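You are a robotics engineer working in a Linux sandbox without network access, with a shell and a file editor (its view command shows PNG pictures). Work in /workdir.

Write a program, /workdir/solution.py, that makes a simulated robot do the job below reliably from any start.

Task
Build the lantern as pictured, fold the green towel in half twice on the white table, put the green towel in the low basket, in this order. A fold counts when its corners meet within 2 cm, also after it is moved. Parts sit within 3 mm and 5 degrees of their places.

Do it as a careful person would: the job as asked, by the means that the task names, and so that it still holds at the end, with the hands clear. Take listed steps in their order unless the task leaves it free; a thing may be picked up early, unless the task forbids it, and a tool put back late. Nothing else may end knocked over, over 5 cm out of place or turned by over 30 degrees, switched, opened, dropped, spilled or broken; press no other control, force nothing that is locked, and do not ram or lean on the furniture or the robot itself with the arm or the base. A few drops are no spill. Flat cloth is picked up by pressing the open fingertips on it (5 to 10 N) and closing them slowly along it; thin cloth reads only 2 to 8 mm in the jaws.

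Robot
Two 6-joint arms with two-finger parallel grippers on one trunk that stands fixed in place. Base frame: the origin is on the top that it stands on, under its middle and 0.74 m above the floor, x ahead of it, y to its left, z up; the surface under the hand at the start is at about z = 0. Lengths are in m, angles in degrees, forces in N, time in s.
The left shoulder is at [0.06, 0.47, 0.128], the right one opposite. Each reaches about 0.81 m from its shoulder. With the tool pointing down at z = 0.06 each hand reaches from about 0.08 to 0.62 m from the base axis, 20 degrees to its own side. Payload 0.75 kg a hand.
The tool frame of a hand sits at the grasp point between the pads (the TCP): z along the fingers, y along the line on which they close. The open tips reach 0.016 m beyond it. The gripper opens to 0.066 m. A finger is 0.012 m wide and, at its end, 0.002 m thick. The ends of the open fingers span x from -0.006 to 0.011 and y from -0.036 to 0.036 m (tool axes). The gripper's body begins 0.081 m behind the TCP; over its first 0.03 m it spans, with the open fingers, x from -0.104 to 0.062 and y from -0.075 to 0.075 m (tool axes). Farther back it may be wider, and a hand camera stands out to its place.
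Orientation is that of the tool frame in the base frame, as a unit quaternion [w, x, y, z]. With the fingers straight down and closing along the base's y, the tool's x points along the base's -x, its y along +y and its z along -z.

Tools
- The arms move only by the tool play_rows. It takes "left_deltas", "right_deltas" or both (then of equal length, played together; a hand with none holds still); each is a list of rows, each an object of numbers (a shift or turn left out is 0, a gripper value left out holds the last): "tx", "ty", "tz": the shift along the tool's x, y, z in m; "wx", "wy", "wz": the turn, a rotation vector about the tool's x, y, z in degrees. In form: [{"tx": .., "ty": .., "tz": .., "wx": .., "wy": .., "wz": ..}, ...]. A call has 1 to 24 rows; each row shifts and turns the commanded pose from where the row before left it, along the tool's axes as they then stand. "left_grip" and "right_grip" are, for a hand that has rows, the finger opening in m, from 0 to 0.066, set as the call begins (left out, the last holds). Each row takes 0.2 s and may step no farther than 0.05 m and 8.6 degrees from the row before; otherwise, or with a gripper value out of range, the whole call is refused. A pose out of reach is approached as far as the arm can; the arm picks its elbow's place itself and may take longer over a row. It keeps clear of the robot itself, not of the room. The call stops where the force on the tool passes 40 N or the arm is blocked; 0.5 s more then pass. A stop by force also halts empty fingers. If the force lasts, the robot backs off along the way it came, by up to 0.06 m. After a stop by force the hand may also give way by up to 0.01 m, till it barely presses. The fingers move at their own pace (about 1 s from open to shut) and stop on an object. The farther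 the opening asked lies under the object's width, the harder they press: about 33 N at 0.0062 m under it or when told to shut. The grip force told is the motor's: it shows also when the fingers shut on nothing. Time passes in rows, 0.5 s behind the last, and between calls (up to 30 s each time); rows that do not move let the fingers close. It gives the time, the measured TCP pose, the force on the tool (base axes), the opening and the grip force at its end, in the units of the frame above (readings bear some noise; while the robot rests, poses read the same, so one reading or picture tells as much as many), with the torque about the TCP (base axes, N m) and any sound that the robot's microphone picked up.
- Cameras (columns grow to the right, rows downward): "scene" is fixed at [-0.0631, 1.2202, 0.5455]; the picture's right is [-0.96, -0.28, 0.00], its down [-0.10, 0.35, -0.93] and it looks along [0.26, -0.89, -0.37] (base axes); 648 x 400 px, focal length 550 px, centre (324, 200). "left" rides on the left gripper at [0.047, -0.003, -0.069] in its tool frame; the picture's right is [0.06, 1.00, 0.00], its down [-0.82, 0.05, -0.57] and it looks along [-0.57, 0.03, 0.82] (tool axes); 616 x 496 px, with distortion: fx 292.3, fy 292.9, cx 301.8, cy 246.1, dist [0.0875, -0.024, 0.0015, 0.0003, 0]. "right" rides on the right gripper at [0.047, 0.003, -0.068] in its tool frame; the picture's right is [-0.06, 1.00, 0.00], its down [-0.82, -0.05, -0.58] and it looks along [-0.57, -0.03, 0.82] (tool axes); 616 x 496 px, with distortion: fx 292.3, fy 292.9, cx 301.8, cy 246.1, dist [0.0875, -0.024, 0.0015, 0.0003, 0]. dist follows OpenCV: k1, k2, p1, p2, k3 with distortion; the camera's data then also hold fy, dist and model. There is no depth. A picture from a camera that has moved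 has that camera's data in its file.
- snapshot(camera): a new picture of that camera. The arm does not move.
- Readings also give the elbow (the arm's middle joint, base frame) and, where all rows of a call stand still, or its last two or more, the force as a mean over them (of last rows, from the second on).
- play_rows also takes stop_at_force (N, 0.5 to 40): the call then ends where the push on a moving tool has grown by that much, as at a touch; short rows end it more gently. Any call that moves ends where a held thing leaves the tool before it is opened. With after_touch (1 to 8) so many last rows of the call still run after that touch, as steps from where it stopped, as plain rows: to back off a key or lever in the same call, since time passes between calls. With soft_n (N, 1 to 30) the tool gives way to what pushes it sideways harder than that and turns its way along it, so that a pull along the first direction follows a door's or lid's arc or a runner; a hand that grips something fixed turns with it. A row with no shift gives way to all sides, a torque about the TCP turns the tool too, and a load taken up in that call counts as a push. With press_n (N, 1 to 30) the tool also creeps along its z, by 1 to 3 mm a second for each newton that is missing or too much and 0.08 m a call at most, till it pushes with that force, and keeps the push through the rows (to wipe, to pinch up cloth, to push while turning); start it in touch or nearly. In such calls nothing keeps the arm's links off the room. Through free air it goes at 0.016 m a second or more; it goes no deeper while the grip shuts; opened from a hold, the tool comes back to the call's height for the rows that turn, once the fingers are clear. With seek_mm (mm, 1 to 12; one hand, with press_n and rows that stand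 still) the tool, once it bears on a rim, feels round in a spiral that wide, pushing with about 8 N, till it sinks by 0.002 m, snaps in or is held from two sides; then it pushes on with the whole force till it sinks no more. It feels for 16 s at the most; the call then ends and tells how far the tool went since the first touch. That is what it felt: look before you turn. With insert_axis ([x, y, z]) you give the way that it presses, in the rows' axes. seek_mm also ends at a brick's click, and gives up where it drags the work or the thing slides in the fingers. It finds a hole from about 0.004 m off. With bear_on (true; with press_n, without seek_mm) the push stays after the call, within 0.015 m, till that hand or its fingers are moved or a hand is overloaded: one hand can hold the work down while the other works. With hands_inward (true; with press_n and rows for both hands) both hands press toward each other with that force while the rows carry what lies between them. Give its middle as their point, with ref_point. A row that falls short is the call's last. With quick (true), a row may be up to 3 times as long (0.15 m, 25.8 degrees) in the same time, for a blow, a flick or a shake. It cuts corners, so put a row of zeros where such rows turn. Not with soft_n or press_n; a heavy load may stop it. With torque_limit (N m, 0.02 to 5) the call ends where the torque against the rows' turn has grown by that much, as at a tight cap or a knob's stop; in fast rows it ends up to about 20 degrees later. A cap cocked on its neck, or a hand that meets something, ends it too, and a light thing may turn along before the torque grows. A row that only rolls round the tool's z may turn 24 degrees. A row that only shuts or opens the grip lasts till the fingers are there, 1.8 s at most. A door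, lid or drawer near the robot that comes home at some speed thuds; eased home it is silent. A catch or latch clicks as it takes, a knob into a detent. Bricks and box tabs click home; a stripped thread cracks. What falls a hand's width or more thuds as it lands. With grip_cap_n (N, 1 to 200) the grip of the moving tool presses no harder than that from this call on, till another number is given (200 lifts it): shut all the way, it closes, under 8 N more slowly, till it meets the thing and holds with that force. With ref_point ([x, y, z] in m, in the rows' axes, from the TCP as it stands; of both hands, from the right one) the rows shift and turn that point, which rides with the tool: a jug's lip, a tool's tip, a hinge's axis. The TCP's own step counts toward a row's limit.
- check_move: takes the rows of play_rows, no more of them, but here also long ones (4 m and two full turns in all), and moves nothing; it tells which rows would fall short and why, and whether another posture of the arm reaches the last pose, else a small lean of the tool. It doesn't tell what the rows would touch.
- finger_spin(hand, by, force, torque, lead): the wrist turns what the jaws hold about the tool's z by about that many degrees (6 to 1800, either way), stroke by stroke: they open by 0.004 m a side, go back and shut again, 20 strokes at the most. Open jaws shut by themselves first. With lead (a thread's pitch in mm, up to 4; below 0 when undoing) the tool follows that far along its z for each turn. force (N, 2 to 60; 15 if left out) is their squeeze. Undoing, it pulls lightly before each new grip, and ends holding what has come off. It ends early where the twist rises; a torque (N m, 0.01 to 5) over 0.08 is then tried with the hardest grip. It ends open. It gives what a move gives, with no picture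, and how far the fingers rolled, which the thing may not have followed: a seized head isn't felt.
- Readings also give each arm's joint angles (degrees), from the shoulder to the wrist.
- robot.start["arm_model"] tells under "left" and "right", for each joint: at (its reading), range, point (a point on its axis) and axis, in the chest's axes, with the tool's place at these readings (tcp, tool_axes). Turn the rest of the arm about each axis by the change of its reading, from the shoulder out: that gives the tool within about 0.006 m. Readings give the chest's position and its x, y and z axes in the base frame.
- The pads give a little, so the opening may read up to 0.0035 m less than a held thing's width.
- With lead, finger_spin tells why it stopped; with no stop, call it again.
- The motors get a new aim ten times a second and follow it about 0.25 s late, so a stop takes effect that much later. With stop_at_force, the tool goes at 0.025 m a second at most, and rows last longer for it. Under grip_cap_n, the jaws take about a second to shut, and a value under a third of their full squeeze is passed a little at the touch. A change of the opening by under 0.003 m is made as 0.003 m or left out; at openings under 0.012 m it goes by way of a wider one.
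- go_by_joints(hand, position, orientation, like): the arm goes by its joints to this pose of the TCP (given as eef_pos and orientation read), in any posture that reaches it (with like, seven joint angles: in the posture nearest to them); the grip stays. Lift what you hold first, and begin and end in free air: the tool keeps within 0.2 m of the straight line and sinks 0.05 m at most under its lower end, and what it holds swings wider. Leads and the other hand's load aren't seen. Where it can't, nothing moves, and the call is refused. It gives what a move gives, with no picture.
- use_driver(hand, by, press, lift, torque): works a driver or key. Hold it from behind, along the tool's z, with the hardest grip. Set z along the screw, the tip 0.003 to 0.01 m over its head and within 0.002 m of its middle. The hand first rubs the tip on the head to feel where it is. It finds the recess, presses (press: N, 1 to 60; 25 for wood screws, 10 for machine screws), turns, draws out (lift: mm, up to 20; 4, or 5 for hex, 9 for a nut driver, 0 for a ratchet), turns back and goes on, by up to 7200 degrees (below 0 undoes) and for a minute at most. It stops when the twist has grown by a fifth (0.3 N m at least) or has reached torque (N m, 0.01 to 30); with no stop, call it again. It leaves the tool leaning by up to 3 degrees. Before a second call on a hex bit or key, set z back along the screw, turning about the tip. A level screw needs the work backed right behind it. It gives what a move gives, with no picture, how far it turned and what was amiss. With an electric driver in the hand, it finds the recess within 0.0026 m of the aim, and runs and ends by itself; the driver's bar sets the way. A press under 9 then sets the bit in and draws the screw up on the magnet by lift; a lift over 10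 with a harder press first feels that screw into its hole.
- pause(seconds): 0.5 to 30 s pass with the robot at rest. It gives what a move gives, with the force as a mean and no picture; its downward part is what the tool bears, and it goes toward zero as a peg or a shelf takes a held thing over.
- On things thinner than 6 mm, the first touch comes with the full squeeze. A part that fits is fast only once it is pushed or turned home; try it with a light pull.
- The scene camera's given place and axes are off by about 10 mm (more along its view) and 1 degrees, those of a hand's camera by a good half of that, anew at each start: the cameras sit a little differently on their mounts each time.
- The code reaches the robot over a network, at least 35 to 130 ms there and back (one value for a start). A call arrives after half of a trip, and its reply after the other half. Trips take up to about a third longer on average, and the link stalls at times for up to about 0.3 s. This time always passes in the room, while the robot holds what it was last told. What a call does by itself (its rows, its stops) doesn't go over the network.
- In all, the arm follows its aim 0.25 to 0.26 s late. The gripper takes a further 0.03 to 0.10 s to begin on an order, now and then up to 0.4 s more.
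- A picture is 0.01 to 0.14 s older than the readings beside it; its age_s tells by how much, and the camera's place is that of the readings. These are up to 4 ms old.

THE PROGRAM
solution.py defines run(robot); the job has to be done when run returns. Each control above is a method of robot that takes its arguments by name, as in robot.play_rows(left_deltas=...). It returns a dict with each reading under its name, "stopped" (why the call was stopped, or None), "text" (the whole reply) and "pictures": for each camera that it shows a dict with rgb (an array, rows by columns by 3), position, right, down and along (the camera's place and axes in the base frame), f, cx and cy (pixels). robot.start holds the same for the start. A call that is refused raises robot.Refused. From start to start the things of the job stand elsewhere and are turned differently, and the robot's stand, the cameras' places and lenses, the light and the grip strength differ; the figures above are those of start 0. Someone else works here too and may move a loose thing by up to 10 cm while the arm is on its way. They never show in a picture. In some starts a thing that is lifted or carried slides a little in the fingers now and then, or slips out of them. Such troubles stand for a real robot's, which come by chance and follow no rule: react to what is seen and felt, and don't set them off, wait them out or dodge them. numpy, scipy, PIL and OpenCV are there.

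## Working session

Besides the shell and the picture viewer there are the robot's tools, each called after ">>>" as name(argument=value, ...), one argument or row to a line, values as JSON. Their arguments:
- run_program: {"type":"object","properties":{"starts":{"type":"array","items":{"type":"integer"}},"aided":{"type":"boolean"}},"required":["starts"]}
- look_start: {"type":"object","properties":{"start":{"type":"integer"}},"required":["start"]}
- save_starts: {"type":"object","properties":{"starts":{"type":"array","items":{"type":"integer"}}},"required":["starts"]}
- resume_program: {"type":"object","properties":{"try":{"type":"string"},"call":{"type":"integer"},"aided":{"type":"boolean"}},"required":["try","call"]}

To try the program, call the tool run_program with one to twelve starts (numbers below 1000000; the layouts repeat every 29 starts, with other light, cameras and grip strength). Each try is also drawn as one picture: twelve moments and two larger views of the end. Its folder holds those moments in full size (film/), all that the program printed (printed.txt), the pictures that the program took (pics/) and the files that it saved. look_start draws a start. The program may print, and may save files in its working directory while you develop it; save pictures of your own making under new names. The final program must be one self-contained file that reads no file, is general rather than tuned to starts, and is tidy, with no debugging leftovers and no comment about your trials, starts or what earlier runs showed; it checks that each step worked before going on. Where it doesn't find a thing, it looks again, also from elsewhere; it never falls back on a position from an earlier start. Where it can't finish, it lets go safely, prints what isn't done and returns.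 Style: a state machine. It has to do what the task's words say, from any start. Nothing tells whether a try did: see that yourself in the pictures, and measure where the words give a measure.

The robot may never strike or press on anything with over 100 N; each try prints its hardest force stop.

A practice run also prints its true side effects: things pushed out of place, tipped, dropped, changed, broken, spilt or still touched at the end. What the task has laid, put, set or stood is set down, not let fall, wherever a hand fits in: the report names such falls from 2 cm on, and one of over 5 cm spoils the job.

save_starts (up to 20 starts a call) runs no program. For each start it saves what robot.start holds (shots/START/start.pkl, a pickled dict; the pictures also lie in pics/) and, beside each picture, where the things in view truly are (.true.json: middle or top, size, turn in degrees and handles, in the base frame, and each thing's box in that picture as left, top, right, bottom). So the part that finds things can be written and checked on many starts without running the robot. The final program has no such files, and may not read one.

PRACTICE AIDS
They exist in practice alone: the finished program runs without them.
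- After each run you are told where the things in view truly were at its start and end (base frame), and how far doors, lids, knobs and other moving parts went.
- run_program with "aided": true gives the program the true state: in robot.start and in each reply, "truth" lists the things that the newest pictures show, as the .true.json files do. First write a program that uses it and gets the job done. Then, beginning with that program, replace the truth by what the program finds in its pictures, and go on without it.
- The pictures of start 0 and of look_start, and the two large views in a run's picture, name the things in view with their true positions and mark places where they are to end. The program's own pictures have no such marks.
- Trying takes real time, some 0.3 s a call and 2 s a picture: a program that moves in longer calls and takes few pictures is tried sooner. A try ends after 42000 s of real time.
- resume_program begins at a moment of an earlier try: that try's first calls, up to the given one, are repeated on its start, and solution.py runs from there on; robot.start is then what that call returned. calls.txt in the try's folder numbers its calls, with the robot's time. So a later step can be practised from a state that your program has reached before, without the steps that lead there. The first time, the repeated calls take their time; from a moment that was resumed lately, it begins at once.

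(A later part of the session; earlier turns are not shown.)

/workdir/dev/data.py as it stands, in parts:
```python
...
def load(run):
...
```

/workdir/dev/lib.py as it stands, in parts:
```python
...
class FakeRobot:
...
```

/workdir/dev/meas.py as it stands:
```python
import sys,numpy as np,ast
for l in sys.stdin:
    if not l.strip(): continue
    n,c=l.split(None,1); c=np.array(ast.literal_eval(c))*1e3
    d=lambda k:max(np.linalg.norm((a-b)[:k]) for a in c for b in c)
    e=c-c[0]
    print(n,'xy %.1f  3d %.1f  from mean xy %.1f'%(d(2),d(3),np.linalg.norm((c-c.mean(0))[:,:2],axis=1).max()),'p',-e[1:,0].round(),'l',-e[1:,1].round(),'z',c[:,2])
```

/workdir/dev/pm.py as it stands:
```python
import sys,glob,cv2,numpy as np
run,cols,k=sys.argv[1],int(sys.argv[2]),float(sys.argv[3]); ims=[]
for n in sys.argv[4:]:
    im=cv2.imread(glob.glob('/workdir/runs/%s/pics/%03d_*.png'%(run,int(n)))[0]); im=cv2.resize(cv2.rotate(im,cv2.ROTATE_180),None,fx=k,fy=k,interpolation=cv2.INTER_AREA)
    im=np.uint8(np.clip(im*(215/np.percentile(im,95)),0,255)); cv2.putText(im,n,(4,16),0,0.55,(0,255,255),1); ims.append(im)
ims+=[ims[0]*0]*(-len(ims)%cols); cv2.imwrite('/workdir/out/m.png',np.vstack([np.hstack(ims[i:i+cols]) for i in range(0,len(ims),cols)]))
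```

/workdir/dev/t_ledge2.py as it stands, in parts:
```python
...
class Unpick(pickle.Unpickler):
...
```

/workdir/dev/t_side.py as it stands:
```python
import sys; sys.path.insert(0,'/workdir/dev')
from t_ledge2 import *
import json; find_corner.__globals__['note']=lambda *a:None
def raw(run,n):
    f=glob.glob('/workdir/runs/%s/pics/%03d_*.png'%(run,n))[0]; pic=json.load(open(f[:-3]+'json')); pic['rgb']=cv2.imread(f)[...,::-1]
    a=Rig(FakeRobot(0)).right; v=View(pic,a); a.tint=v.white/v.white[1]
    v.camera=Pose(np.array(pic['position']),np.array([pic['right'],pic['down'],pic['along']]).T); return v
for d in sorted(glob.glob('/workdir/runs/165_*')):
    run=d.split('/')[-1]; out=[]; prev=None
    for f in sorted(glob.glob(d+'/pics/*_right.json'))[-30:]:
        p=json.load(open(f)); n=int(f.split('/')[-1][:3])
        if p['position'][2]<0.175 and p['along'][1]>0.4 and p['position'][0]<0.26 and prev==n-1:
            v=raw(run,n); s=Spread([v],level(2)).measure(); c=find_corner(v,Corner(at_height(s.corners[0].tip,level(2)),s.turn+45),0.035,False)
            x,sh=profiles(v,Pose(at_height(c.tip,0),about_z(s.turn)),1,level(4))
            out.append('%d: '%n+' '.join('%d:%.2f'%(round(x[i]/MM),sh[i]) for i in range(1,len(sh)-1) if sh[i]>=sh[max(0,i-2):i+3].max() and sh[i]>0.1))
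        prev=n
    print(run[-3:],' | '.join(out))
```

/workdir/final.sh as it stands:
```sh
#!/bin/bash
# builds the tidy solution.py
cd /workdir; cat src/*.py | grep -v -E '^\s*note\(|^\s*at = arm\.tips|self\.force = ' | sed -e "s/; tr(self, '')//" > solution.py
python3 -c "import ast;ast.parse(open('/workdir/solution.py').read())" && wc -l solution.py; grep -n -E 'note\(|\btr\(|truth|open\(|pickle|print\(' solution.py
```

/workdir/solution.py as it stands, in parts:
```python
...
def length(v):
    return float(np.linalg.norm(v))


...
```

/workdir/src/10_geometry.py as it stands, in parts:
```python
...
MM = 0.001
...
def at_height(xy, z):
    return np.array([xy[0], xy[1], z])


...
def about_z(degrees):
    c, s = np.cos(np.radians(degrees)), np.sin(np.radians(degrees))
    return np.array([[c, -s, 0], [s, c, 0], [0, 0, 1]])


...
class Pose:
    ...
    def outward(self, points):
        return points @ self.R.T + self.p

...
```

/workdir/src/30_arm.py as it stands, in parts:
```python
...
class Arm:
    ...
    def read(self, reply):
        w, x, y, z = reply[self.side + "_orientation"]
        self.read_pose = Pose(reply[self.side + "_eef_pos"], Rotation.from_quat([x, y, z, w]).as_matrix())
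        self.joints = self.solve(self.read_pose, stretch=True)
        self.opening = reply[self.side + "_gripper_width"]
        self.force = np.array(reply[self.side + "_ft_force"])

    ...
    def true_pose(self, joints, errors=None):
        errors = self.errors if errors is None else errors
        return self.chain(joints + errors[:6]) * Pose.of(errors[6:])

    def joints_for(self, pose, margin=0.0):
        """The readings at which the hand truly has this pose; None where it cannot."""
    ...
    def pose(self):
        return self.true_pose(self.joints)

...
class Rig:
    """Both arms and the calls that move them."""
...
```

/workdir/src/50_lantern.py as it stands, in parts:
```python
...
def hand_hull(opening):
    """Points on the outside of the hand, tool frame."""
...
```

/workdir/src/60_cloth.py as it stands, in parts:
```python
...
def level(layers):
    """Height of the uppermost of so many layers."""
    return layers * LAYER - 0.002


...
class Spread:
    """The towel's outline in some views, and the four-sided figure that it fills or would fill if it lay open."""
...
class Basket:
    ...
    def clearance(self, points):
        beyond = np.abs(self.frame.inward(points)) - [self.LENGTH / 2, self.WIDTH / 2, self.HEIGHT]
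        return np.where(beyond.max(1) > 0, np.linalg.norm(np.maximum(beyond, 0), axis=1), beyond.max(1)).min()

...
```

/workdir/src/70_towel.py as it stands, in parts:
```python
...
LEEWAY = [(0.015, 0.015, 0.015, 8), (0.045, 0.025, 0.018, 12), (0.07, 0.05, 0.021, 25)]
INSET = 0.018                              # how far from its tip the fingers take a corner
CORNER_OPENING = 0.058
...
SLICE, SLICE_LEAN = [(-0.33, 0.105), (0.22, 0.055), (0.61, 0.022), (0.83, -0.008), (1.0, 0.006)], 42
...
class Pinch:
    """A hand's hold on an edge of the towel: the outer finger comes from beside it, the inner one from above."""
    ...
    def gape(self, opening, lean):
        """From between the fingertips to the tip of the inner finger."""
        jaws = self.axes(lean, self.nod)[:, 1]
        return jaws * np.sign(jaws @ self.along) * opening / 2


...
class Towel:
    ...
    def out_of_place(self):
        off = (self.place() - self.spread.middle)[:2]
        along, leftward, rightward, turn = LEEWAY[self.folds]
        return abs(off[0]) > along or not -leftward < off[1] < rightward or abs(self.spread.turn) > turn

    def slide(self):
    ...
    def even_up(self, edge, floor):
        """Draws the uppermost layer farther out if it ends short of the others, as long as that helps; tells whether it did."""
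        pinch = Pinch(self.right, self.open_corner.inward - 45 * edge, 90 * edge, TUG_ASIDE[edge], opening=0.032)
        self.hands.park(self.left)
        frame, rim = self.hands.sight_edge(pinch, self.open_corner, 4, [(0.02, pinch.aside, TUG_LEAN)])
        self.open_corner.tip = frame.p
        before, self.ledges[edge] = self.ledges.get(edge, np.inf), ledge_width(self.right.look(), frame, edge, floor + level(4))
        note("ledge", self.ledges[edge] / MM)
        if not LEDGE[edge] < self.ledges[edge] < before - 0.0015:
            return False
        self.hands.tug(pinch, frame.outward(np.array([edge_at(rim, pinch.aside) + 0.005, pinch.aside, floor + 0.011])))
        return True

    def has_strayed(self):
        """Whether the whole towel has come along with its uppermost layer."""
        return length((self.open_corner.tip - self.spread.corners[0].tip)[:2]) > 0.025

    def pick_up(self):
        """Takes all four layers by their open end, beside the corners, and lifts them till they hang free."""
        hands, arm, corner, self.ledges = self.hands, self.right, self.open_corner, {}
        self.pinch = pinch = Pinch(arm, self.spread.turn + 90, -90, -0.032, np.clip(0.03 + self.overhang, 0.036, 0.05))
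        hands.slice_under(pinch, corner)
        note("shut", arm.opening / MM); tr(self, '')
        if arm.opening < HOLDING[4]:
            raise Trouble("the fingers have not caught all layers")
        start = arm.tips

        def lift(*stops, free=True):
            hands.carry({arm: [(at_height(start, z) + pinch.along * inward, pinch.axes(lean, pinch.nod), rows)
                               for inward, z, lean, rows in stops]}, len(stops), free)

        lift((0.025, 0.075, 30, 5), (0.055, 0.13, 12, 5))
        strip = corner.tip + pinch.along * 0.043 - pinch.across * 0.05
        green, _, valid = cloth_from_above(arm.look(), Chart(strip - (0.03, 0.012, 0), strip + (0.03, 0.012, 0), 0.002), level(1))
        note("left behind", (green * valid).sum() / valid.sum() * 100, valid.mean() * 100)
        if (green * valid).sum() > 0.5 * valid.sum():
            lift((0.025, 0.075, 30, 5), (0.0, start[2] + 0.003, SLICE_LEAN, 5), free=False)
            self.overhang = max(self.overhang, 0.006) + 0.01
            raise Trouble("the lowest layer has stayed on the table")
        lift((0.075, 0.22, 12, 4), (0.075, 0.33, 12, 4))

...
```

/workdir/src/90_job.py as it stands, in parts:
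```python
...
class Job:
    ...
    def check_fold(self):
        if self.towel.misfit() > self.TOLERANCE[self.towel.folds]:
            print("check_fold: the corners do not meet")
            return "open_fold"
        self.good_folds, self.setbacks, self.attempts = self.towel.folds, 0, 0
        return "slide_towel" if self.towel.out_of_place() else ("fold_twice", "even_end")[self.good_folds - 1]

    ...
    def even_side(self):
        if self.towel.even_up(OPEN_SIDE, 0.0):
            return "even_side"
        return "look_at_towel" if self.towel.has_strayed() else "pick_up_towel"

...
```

```bash
cd /workdir && cat > out/c166.txt <<'E'
312 [[0.267, -0.398, 0.007], [0.265, -0.397, 0.013], [0.254, -0.411, 0.008], [0.264, -0.401, 0.024]]
313 [[0.261, -0.383, 0.007], [0.255, -0.384, 0.012], [0.258, -0.383, 0.019], [0.262, -0.376, 0.025]]
314 [[0.257, -0.395, 0.007], [0.251, -0.392, 0.012], [0.24, -0.396, 0.013], [0.253, -0.392, 0.028]]
315 [[0.273, -0.374, 0.007], [0.271, -0.371, 0.013], [0.274, -0.378, 0.019], [0.276, -0.38, 0.026]]
316 [[0.251, -0.164, 0.007], [0.24, -0.163, 0.026], [0.243, -0.168, 0.029], [0.246, -0.168, 0.035]]
317 [[0.247, -0.395, 0.007], [0.242, -0.394, 0.012], [0.233, -0.399, 0.017], [0.243, -0.392, 0.024]]
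318 [[0.255, -0.386, 0.007], [0.248, -0.388, 0.012], [0.255, -0.386, 0.02], [0.258, -0.387, 0.027]]
319 [[0.259, -0.384, 0.007], [0.251, -0.388, 0.011], [0.26, -0.386, 0.019], [0.262, -0.381, 0.024]]
320 [[0.261, -0.393, 0.007], [0.254, -0.39, 0.012], [0.256, -0.405, 0.019], [0.264, -0.397, 0.026]]
321 [[0.281, -0.402, 0.007], [0.272, -0.393, 0.016], [0.274, -0.394, 0.022], [0.281, -0.394, 0.028]]
322 [[0.284, -0.385, 0.007], [0.28, -0.381, 0.013], [0.282, -0.384, 0.023], [0.288, -0.382, 0.029]]
323 [[0.357, -0.401, 0.007], [0.341, -0.401, 0.012], [0.341, -0.415, 0.016], [0.348, -0.408, 0.027]]
E
python3 dev/meas.py < out/c166.txt; grep -n -i -E 'stop|limit' runs/166_start323/calls.txt; ls runs/166_start323/pics | grep png | tail -42 | tr '\n' ' '; ls runs/166_start323/film; grep -n -A22 '^def hand_hull' src/*.py | cut -c1-170
```

```text
312 xy 18.4  3d 21.4  from mean xy 12.6 p [ 2. 13.  3.] l [-1. 13.  3.] z [ 7. 13.  8. 24.]
313 xy 10.6  3d 19.3  from mean xy 6.3 p [ 6.  3. -1.] l [ 1. -0. -7.] z [ 7. 12. 19. 25.]
314 xy 17.0  3d 21.6  from mean xy 10.5 p [ 6. 17.  4.] l [-3.  1. -3.] z [ 7. 12. 13. 28.]
315 xy 10.3  3d 20.1  from mean xy 5.4 p [ 2. -1. -3.] l [-3.  4.  6.] z [ 7. 13. 19. 26.]
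316 xy 11.0  3d 28.7  from mean xy 6.2 p [11.  8.  5.] l [-1.  4.  4.] z [ 7. 26. 29. 35.]
317 xy 14.6  3d 17.7  from mean xy 9.2 p [ 5. 14.  4.] l [-1.  4. -3.] z [ 7. 12. 17. 24.]
318 xy 10.0  3d 20.2  from mean xy 6.1 p [ 7. -0. -3.] l [ 2. -0.  1.] z [ 7. 12. 20. 27.]
319 xy 13.0  3d 18.4  from mean xy 7.7 p [ 8. -1. -3.] l [ 4.  2. -3.] z [ 7. 11. 19. 24.]
320 xy 15.1  3d 19.6  from mean xy 9.2 p [ 7.  5. -3.] l [-3. 12.  4.] z [ 7. 12. 19. 26.]
321 xy 12.7  3d 22.5  from mean xy 7.4 p [ 9.  7. -0.] l [-9. -8. -8.] z [ 7. 16. 22. 28.]
322 xy 8.1  3d 22.6  from mean xy 4.6 p [ 4.  2. -4.] l [-4. -1. -3.] z [ 7. 13. 23. 29.]
323 xy 21.3  3d 23.1  from mean xy 11.5 p [16. 16.  9.] l [-0. 14.  7.] z [ 7. 12. 16. 27.]
366_left.png 380_left.png 386_left.png 389_right.png 393_left.png 397_right.png 398_right.png 414_right.png 415_right.png 427_right.png 428_right.png 430_right.png 431_right.png 443_right.png 444_right.png 456_right.png 457_right.png 459_right.png 472_right.png 474_right.png 476_right.png 478_right.png 480_right.png 496_right.png 498_right.png 500_right.png 501_right.png 514_right.png 515_right.png 517_right.png 518_right.png 533_right.png 534_right.png 536_right.png 549_right.png 552_right.png 554_right.png 556_right.png 562_right.png 564_right.png 566_right.png 567_right.png 00_0s.png
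01_47s.png
02_82s.png
03_122s.png
04_155s.png
05_224s.png
06_278s.png
07_386s.png
08_480s.png
09_668s.png
10_784s.png
11_871s.png
src/50_lantern.py:23:def hand_hull(opening):
src/50_lantern.py-24-    """Points on the outside of the hand, tool frame."""
src/50_lantern.py-25-    half = opening / 2 / MM
src/50_lantern.py-26-    fingers = [(x + (x - 2.5) * share * 1.3, side * (half + 3 + 19 * share), 16 - 44 * share)
src/50_lantern.py-27-               for x in (-6, 2.5, 11) for side in (1, -1) for share in (0, 0.25, 0.5, 1, 1.5)]
src/50_lantern.py-28-    body = [(x, y, -81) for x in (-35, 0, 35) for y in (-75, -40, 0, 40, 75)]
src/50_lantern.py-29-    ends = [(x, y, z) for x, z in ((-104, -81), (-70, -81), (45, -52), (66, -62)) for y in (-25, 0, 25)]
src/50_lantern.py-30-    return np.array(fingers + body + ends) * MM
src/50_lantern.py-31-
src/50_lantern.py-32-
src/50_lantern.py-33-def clearance(points, posts):
src/50_lantern.py-34-    """Least distance of points from upright posts (x, y, radius, height)."""
src/50_lantern.py-35-    aside = np.linalg.norm(points[:, None, :2] - posts[:, :2], axis=2) - posts[:, 2]
src/50_lantern.py-36-    above = points[:, 2:] - posts[:, 3]
src/50_lantern.py-37-    return np.where((aside > 0) & (above > 0), np.hypot(aside, above), np.maximum(aside, above)).min()
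src/50_lantern.py-38-
src/50_lantern.py-39-
src/50_lantern.py-40-def is_lying(part):
src/50_lantern.py-41-    return part.tilt() > 45
src/50_lantern.py-42-
src/50_lantern.py-43-
src/50_lantern.py-44-class Lantern:
src/50_lantern.py-45-    """The left arm's work: it finds the parts and fits them together one by one."""
```

```bash
cd /workdir && python3 dev/pm.py 166_start323 3 0.75 397 459 472; cat > /tmp/f.py <<'E'
import sys; sys.path.insert(0,'/workdir/dev')
from t_ledge2 import *
for run,n in (('155_start298',471),('155_start298',484),('155_start298',545)):
    job=Unpick(open('/workdir/runs/%s/ck%03d.pkl'%(run,n),'rb')).load(); a=job.rig.right; b=job.towel.hands.basket
    P=a.true_pose(a.joints)
    print(n,'joints',a.joints.round(1),'aim',np.round(a.aim,1),'tips',(a.tips/MM).round(),'open',a.opening,'basket',(b.middle/MM).round(),round(b.clearance(P.outward(hand_hull(a.opening)))/MM),'wrist',(P.outward(np.array([0,0,-0.2]))/MM).round(),'z',P.R[:,2].round(2),'x',P.R[:,0].round(2))
print([k for k in vars(a)]); print(getattr(a,'limits',None), getattr(a,'ranges',None))
E
python3 /tmp/f.py; grep -n -A45 '    def play' src/30_arm.py | sed -n 1,75p | cut -c1-160
```

```text
471 joints [ 70.6  -6.2 125.7 -20.6  57.7  -9.6] aim [ 70.6  -6.5 125.7 -20.4  57.8  -9.7] tips [ 217. -203.   79.] open 0.0659 basket [ 461. -447.    0.] 145 wrist [ 157. -198.  287.] z [ 0.28 -0.01 -0.96] x [-0.02 -1.    0.  ]
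484 joints [ 41.2   1.6 143.5  80.3  31.1 -29.7] aim [ 41.2   1.6 143.5  80.3  31.1 -29.7] tips [ 240. -167.   20.] open 0.0542 basket [ 461. -447.    0.] 73 wrist [ 242. -312.  181.] z [ 0.    0.67 -0.74] x [-1.    0.04  0.03]
545 joints [ 72.6   2.3 115.2 -20.2  59.8  -9.1] aim [ 72.6   2.2 115.4 -20.1  59.6  -9.1] tips [ 223. -151.   80.] open 0.0659 basket [ 461. -447.    0.] 182 wrist [ 163. -148.  287.] z [ 0.28 -0.   -0.96] x [-0.01 -1.    0.  ]
['rig', 'side', 'shoulder', 'errors', 'tint', 'read_pose', 'joints', 'opening', 'force', 'mount', 'command', 'aim', 'lead', 'trust']
None None
157:    def play(self, path, grip=None, **options):
158-        return self.rig.play({self: path}, {self: grip}, **options)
159-
160-    def go(self, pose, grip=None):
161-        return self.play(self.swing(pose), grip)
162-
163-    def move(self, *poses, step=0.02, **options):
164-        return self.play(self.line(*poses, step=step), **options)
165-
166-    def hold_still(self, rows, grip=None, **options):
167-        return self.play([None] * rows, grip, free=False, **options)
168-
169-    def above(self, pose, height):
170-        """The pose with the fingertips raised to this height, drawn in where the reach ends."""
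171-        lifted = pose.shifted(UP * max(0.0, height - pose.outward(TIPS)[2]))
172-        for inward in np.arange(0, 0.2, 0.01) if lifted.p[2] > pose.p[2] else []:
173-            drawn_in = lifted.shifted(-direction(self.bearing(pose.p)) * inward)
174-            if self.reaches(drawn_in) and self.needs(drawn_in)[2] > 32:
175-                return drawn_in
176-        return pose
177-
178-    def rise(self, height):
179-        """Rows that bring the fingertips up to this height."""
180-        start = self.target
181-        top = self.above(start, height)
182-        return self.line(top, step=0.03) if top.p[2] > start.p[2] + 0.005 else []
183-
184-    def travel(self, pose, height, grip=None):
185-        """Goes to a pose with the fingertips at least this high on the way."""
186-        above = self.above(pose, height)
187-        path = self.rise(height)
188-        path += self.swing(above, start=path[-1] if path else None)
189-        if above.p[2] > pose.p[2]:
190-            path += self.line(pose, step=0.025, start=above)
191-        return self.play(path, grip)
192-
193-    def ease_down(self, pose, drop):
194-        """Rows that come straight down onto a pose; each joint ends from the same side every time."""
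195-        top, start = pose.shifted(UP * drop), self.target
196-        path = self.line(start.shifted(UP * max(0.0, top.p[2] - start.p[2])), top, step=0.008)
197-        side = np.where(self.needs(pose) - path[-1] < -0.02, -1, 1)
198-        return path + [path[-1] - side * [0.3, 0, 0, 0.5, 0, 0], path[-1], path[-1]] + self.line(pose, step=0.002, start=top)
199-
200-    def look(self):
201-        return View(self.rig.robot.snapshot(camera=self.side)["pictures"][self.side], self)
202-
--
221:    def play(self, paths, grips, free=True, **options):
222-        """Plays paths of joint angles together; None is a row that stands still."""
223-        todo = {arm: list(path) for arm, path in paths.items()}
224-        while any(todo.values()):
225-            rows = {arm: [] for arm in todo}
226-            while any(todo.values()) and max(map(len, rows.values())) < 21:
227-                for arm, path in todo.items():
228-                    joints = path.pop(0) if path else None
229-                    rows[arm] += [STILL] if joints is None else arm.rows_to(joints)
230-                for some in rows.values():
231-                    some += [STILL] * (max(map(len, rows.values())) - len(some))
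232-            call = {arm.side + "_deltas": some for arm, some in rows.items()}
233-            call.update({arm.side + "_grip": float(np.clip(grip, 0, OPEN)) for arm, grip in grips.items() if grip is not None})
234-            reply = self.robot.play_rows(**call, **options)
235-            self.left.read(reply)
236-            self.right.read(reply)
237-            cut_short = reply["stopped"] or any("out of reach" in key for key in reply)
238-            for arm in todo:
239-                if cut_short:
240-                    arm.restart()
241-                elif "press_n" in options:
242-                    arm.follow_press()
243-                elif free and not any(todo.values()):
244-                    arm.learn()
245-            if reply["stopped"] and "stop_at_force" not in options:
246-                raise (Slip if "left the tool" in reply["stopped"] else Trouble)(reply["stopped"].split(";")[0])
247-            if cut_short:
248-                break
```

View /workdir/out/m.png

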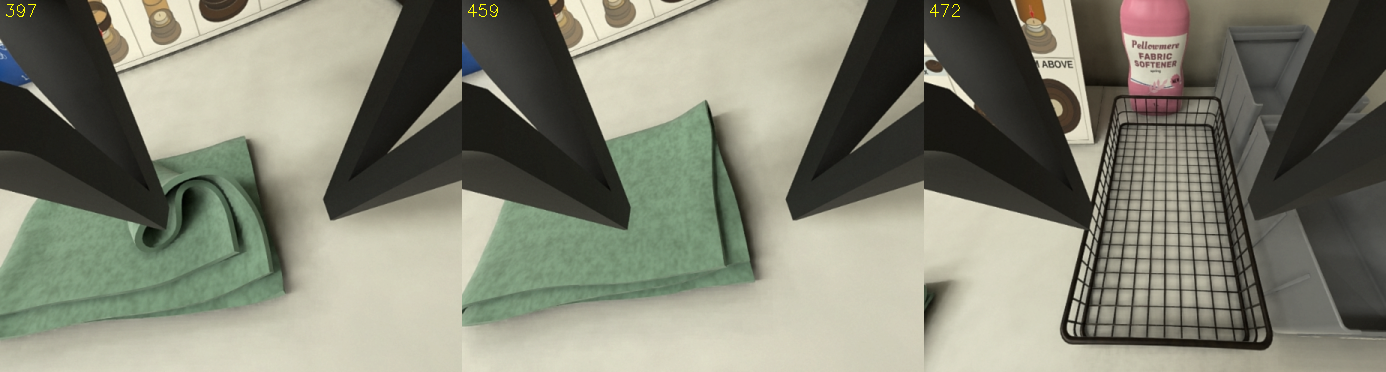

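```bash
cd /workdir && cat > /tmp/f.py <<'E'
src=open('/workdir/dev/t_side.py').read().split('for d in sorted')[0]; exec(src)
st=FakeRobot(0).start; print([ (j['range']) for j in st['arm_model']['right']['joints']] if 'joints' in st['arm_model']['right'] else st['arm_model']['right'])
a=Rig(FakeRobot(0)).right
def elbow(tip,turn=0):
    p=Pinch(a,turn+90,-90,-0.032,0.036); fr=Pose(at_height(tip,0),about_z(p.inward))
    qs=[a.joints_for(p.pose(fr.outward(np.array([sh*p.depth,p.aside-b,0]))+p.gape(p.opening,42),42)) for sh,b in SLICE]
    return max(q[2] for q in qs) if all(q is not None for q in qs) else -1
for d in sorted(glob.glob('/workdir/runs/16[56]_*'))+['/workdir/runs/155_start298']:
    run=d.split('/')[-1]; fs=sorted(glob.glob(d+'/pics/*_right.json')); ns=[int(f.split('/')[-1][:3]) for f in fs]; out=[]
    for i,(f,n) in enumerate(zip(fs[:-1],ns)):
        p=json.load(open(f))
        if n>330 and p['position'][2]<0.175 and p['along'][0]>0.4 and p['position'][0]<0.22 and ns[i+1]>n+8 and ns[i-1]!=n-1:
            v=raw(run,n); s=Spread([v],level(2)); tip=at_height(s.rim[(s.rim@[1,1]).argmin()],0); out.append('%d %s %.0f'%(n,(tip[:2]/MM).round(),elbow(tip)))
    print(run[-3:],*out[:3],end=' | ')
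print()
for x in (0.14,0.16,0.18,0.2,0.22,0.24): print(x,[round(elbow(np.array([x,y,0]))) for y in (-0.22,-0.2,-0.18,-0.16,-0.14)])
E
python3 /tmp/f.py; grep -n -A12 'def joints_for' src/30_arm.py | cut -c1-150; grep -n -E 'LIMIT|RANGE' src/*.py | cut -c1-170
```

```text
{'at': [61.47, 26.09, 0.0, 43.97, -0.03, 110.84, 61.24], 'range': [[-175.0, 175.0], [-104.0, 70.0], [0.0, 0.0], [2.0, 178.0], [-175.0, 175.0], [-105.0, 126.0], [-175.0, 175.0]], 'point': [[0.06, -0.47, -0.048], [0.06, -0.47, 0.0], [0.06, -0.47, 0.0], [0.1486, -0.3071, 0.2433], [0.2383, -0.1419, 0.3115], [0.2832, -0.0593, 0.3456], [0.2825, -0.0608, 0.2409]], 'axis': [[0.0, 0.0, 1.0], [-0.8786, 0.4776, 0.0], [0.0, 0.0, 0.0], [-0.8786, 0.4776, 0.0], [0.4489, 0.8259, 0.341], [-0.8785, 0.4777, -0.0005], [-0.0071, -0.0141, -0.9999]], 'slides': [False, False, False, False, False, False, False], 'tcp': [0.2819, -0.0621, 0.1459], 'tool_axes': [[-1.0, -0.0031, 0.0064], [-0.0031, 0.9999, -0.0141], [-0.0063, -0.0141, -0.9999]]}
300 478 [192. -20.] 110 601 [212.   2.] 103 | 301 332 [ 186. -188.] 143 393 [ 206. -156.] 135 | 302 360 [ 190. -202.] 145 478 [ 186. -180.] 142 | 303 356 [ 178. -166.] 140 415 [ 182. -164.] 140 | 304 392 [ 188. -180.] 142 448 [ 184. -174.] 141 | 305 350 [ 186. -170.] 140 452 [ 194. -164.] 138 | 306 332 [ 186. -184.] 142 463 [ 206. -158.] 136 | 307 405 [ 198. -152.] 136 | 308 360 [ 194. -124.] 131 460 [ 182. -100.] 128 516 [ 182. -116.] 131 | 309 356 [176. -10.] 110 435 [184.  -6.] 108 | 310 334 [ 174. -176.] 143 432 [ 180. -164.] 140 | 311 359 [ 200. -180.] 140 442 [ 204. -174.] 138 | 312 447 [ 180. -172.] 141 572 [ 212. -162.] 135 | 313 331 [ 182. -184.] 143 403 [ 208. -168.] 137 | 314 335 [ 180. -182.] 143 486 [ 206. -158.] 136 | 315 350 [ 202. -182.] 140 445 [ 210. -162.] 136 | 316 332 [178.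 -26.] 113 458 [192.  -6.] 107 | 317 380 [ 192. -170.] 139 441 [ 210. -158.] 135 | 318 360 [ 186. -152.] 137 420 [ 192. -162.] 138 | 319 400 [ 194. -178.] 140 475 [ 210. -166.] 136 | 320 412 [ 194. -178.] 140 543 [ 168. -160.] 141 | 321 372 [ 204. -200.] 142 451 [ 194. -182.] 141 | 322 362 [ 198. -174.] 139 423 [ 194. -174.] 140 | 323 360 [ 194. -178.] 140 459 [ 184. -204.] 146 536 [ 202. -176.] 139 | 298 396 [ 204. -186.] 140 517 [ 212. -230.] 145 591 [ 216. -178.] 137 | 
0.14 [-1, -1, -1, -1, -1]
0.16 [151, 148, 145, 141, 138]
0.18 [149, 146, 143, 139, 136]
0.2 [146, 143, 140, 137, 133]
0.22 [143, 140, 137, 134, 131]
0.24 [140, 137, 134, 131, 128]
65:    def joints_for(self, pose, margin=0.0):
66-        """The readings at which the hand truly has this pose; None where it cannot."""
67-        joints = self.solve(pose * Pose.of(self.errors[6:]).inverse())
68-        if joints is None:
69-            return None
70-        joints = joints - self.errors[:6]
71-        elbow = self.shoulder + about_z(joints[0]) @ about_y(joints[1]) @ UPPER_ARM
72-        free = (JOINT_LIMITS[0] + margin < joints).all() and (joints < JOINT_LIMITS[1] - margin).all() and elbow[1] > ELBOW_LIMIT
73-        return joints if free else None
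74-
75-    def reaches(self, *poses):
76-        return all(self.joints_for(pose) is not None for pose in poses)
77-
src/30_arm.py:5:JOINT_LIMITS = np.array([[-172, -100, 22, -100, 12, -170], [172, 67, 174, 100, 122, 170]])
src/30_arm.py:6:ELBOW_LIMIT = -0.575                                       # there may be a wall on the right
src/30_arm.py:72:        free = (JOINT_LIMITS[0] + margin < joints).all() and (joints < JOINT_LIMITS[1] - margin).all() and elbow[1] > ELBOW_LIMIT
```

```bash
cd /workdir && python3 - <<'E'
p='src/70_towel.py'; s=open(p).read()
a=s.index("    def has_strayed(self):"); b=s.index("    def pick_up(self):"); s=s[:a]+s[b:]
s=s.replace('''        self.open_corner.tip = frame.p
''','''        self.spread.middle = self.spread.middle + at_height(frame.p - self.open_corner.tip, 0)
        self.open_corner.tip = frame.p
''')
s=s.replace('''        return abs(off[0]) > along or not -leftward < off[1] < rightward or abs(self.spread.turn) > turn
''','''        cramped = self.folds == 2 and length((self.open_corner.tip - self.right.shoulder)[:2]) < ELBOW_ROOM
        return cramped or abs(off[0]) > along or not -leftward < off[1] < rightward or abs(self.spread.turn) > turn
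''')
s=s.replace('''INSET = 0.018 ''','''ELBOW_ROOM = 0.312                         # how far from the right shoulder its corners have to be for picking it up
INSET = 0.018 ''')
open(p,'w').write(s)
p='src/90_job.py'; s=open(p).read()
s=s.replace('''"look_at_towel" if self.towel.has_strayed() else''','''"slide_towel" if self.towel.out_of_place() else''')
open(p,'w').write(s)
E
./final.sh | head -1; diff solution.py final_166.py | grep -c '^[<>]'; python3 dev/unused.py; cp solution.py final_167.py
```

```text
2242 solution.py
11
unused def run
undefined {'np', 'cv2', 'least_squares', 'Rotation'}
long []
blank runs []
```

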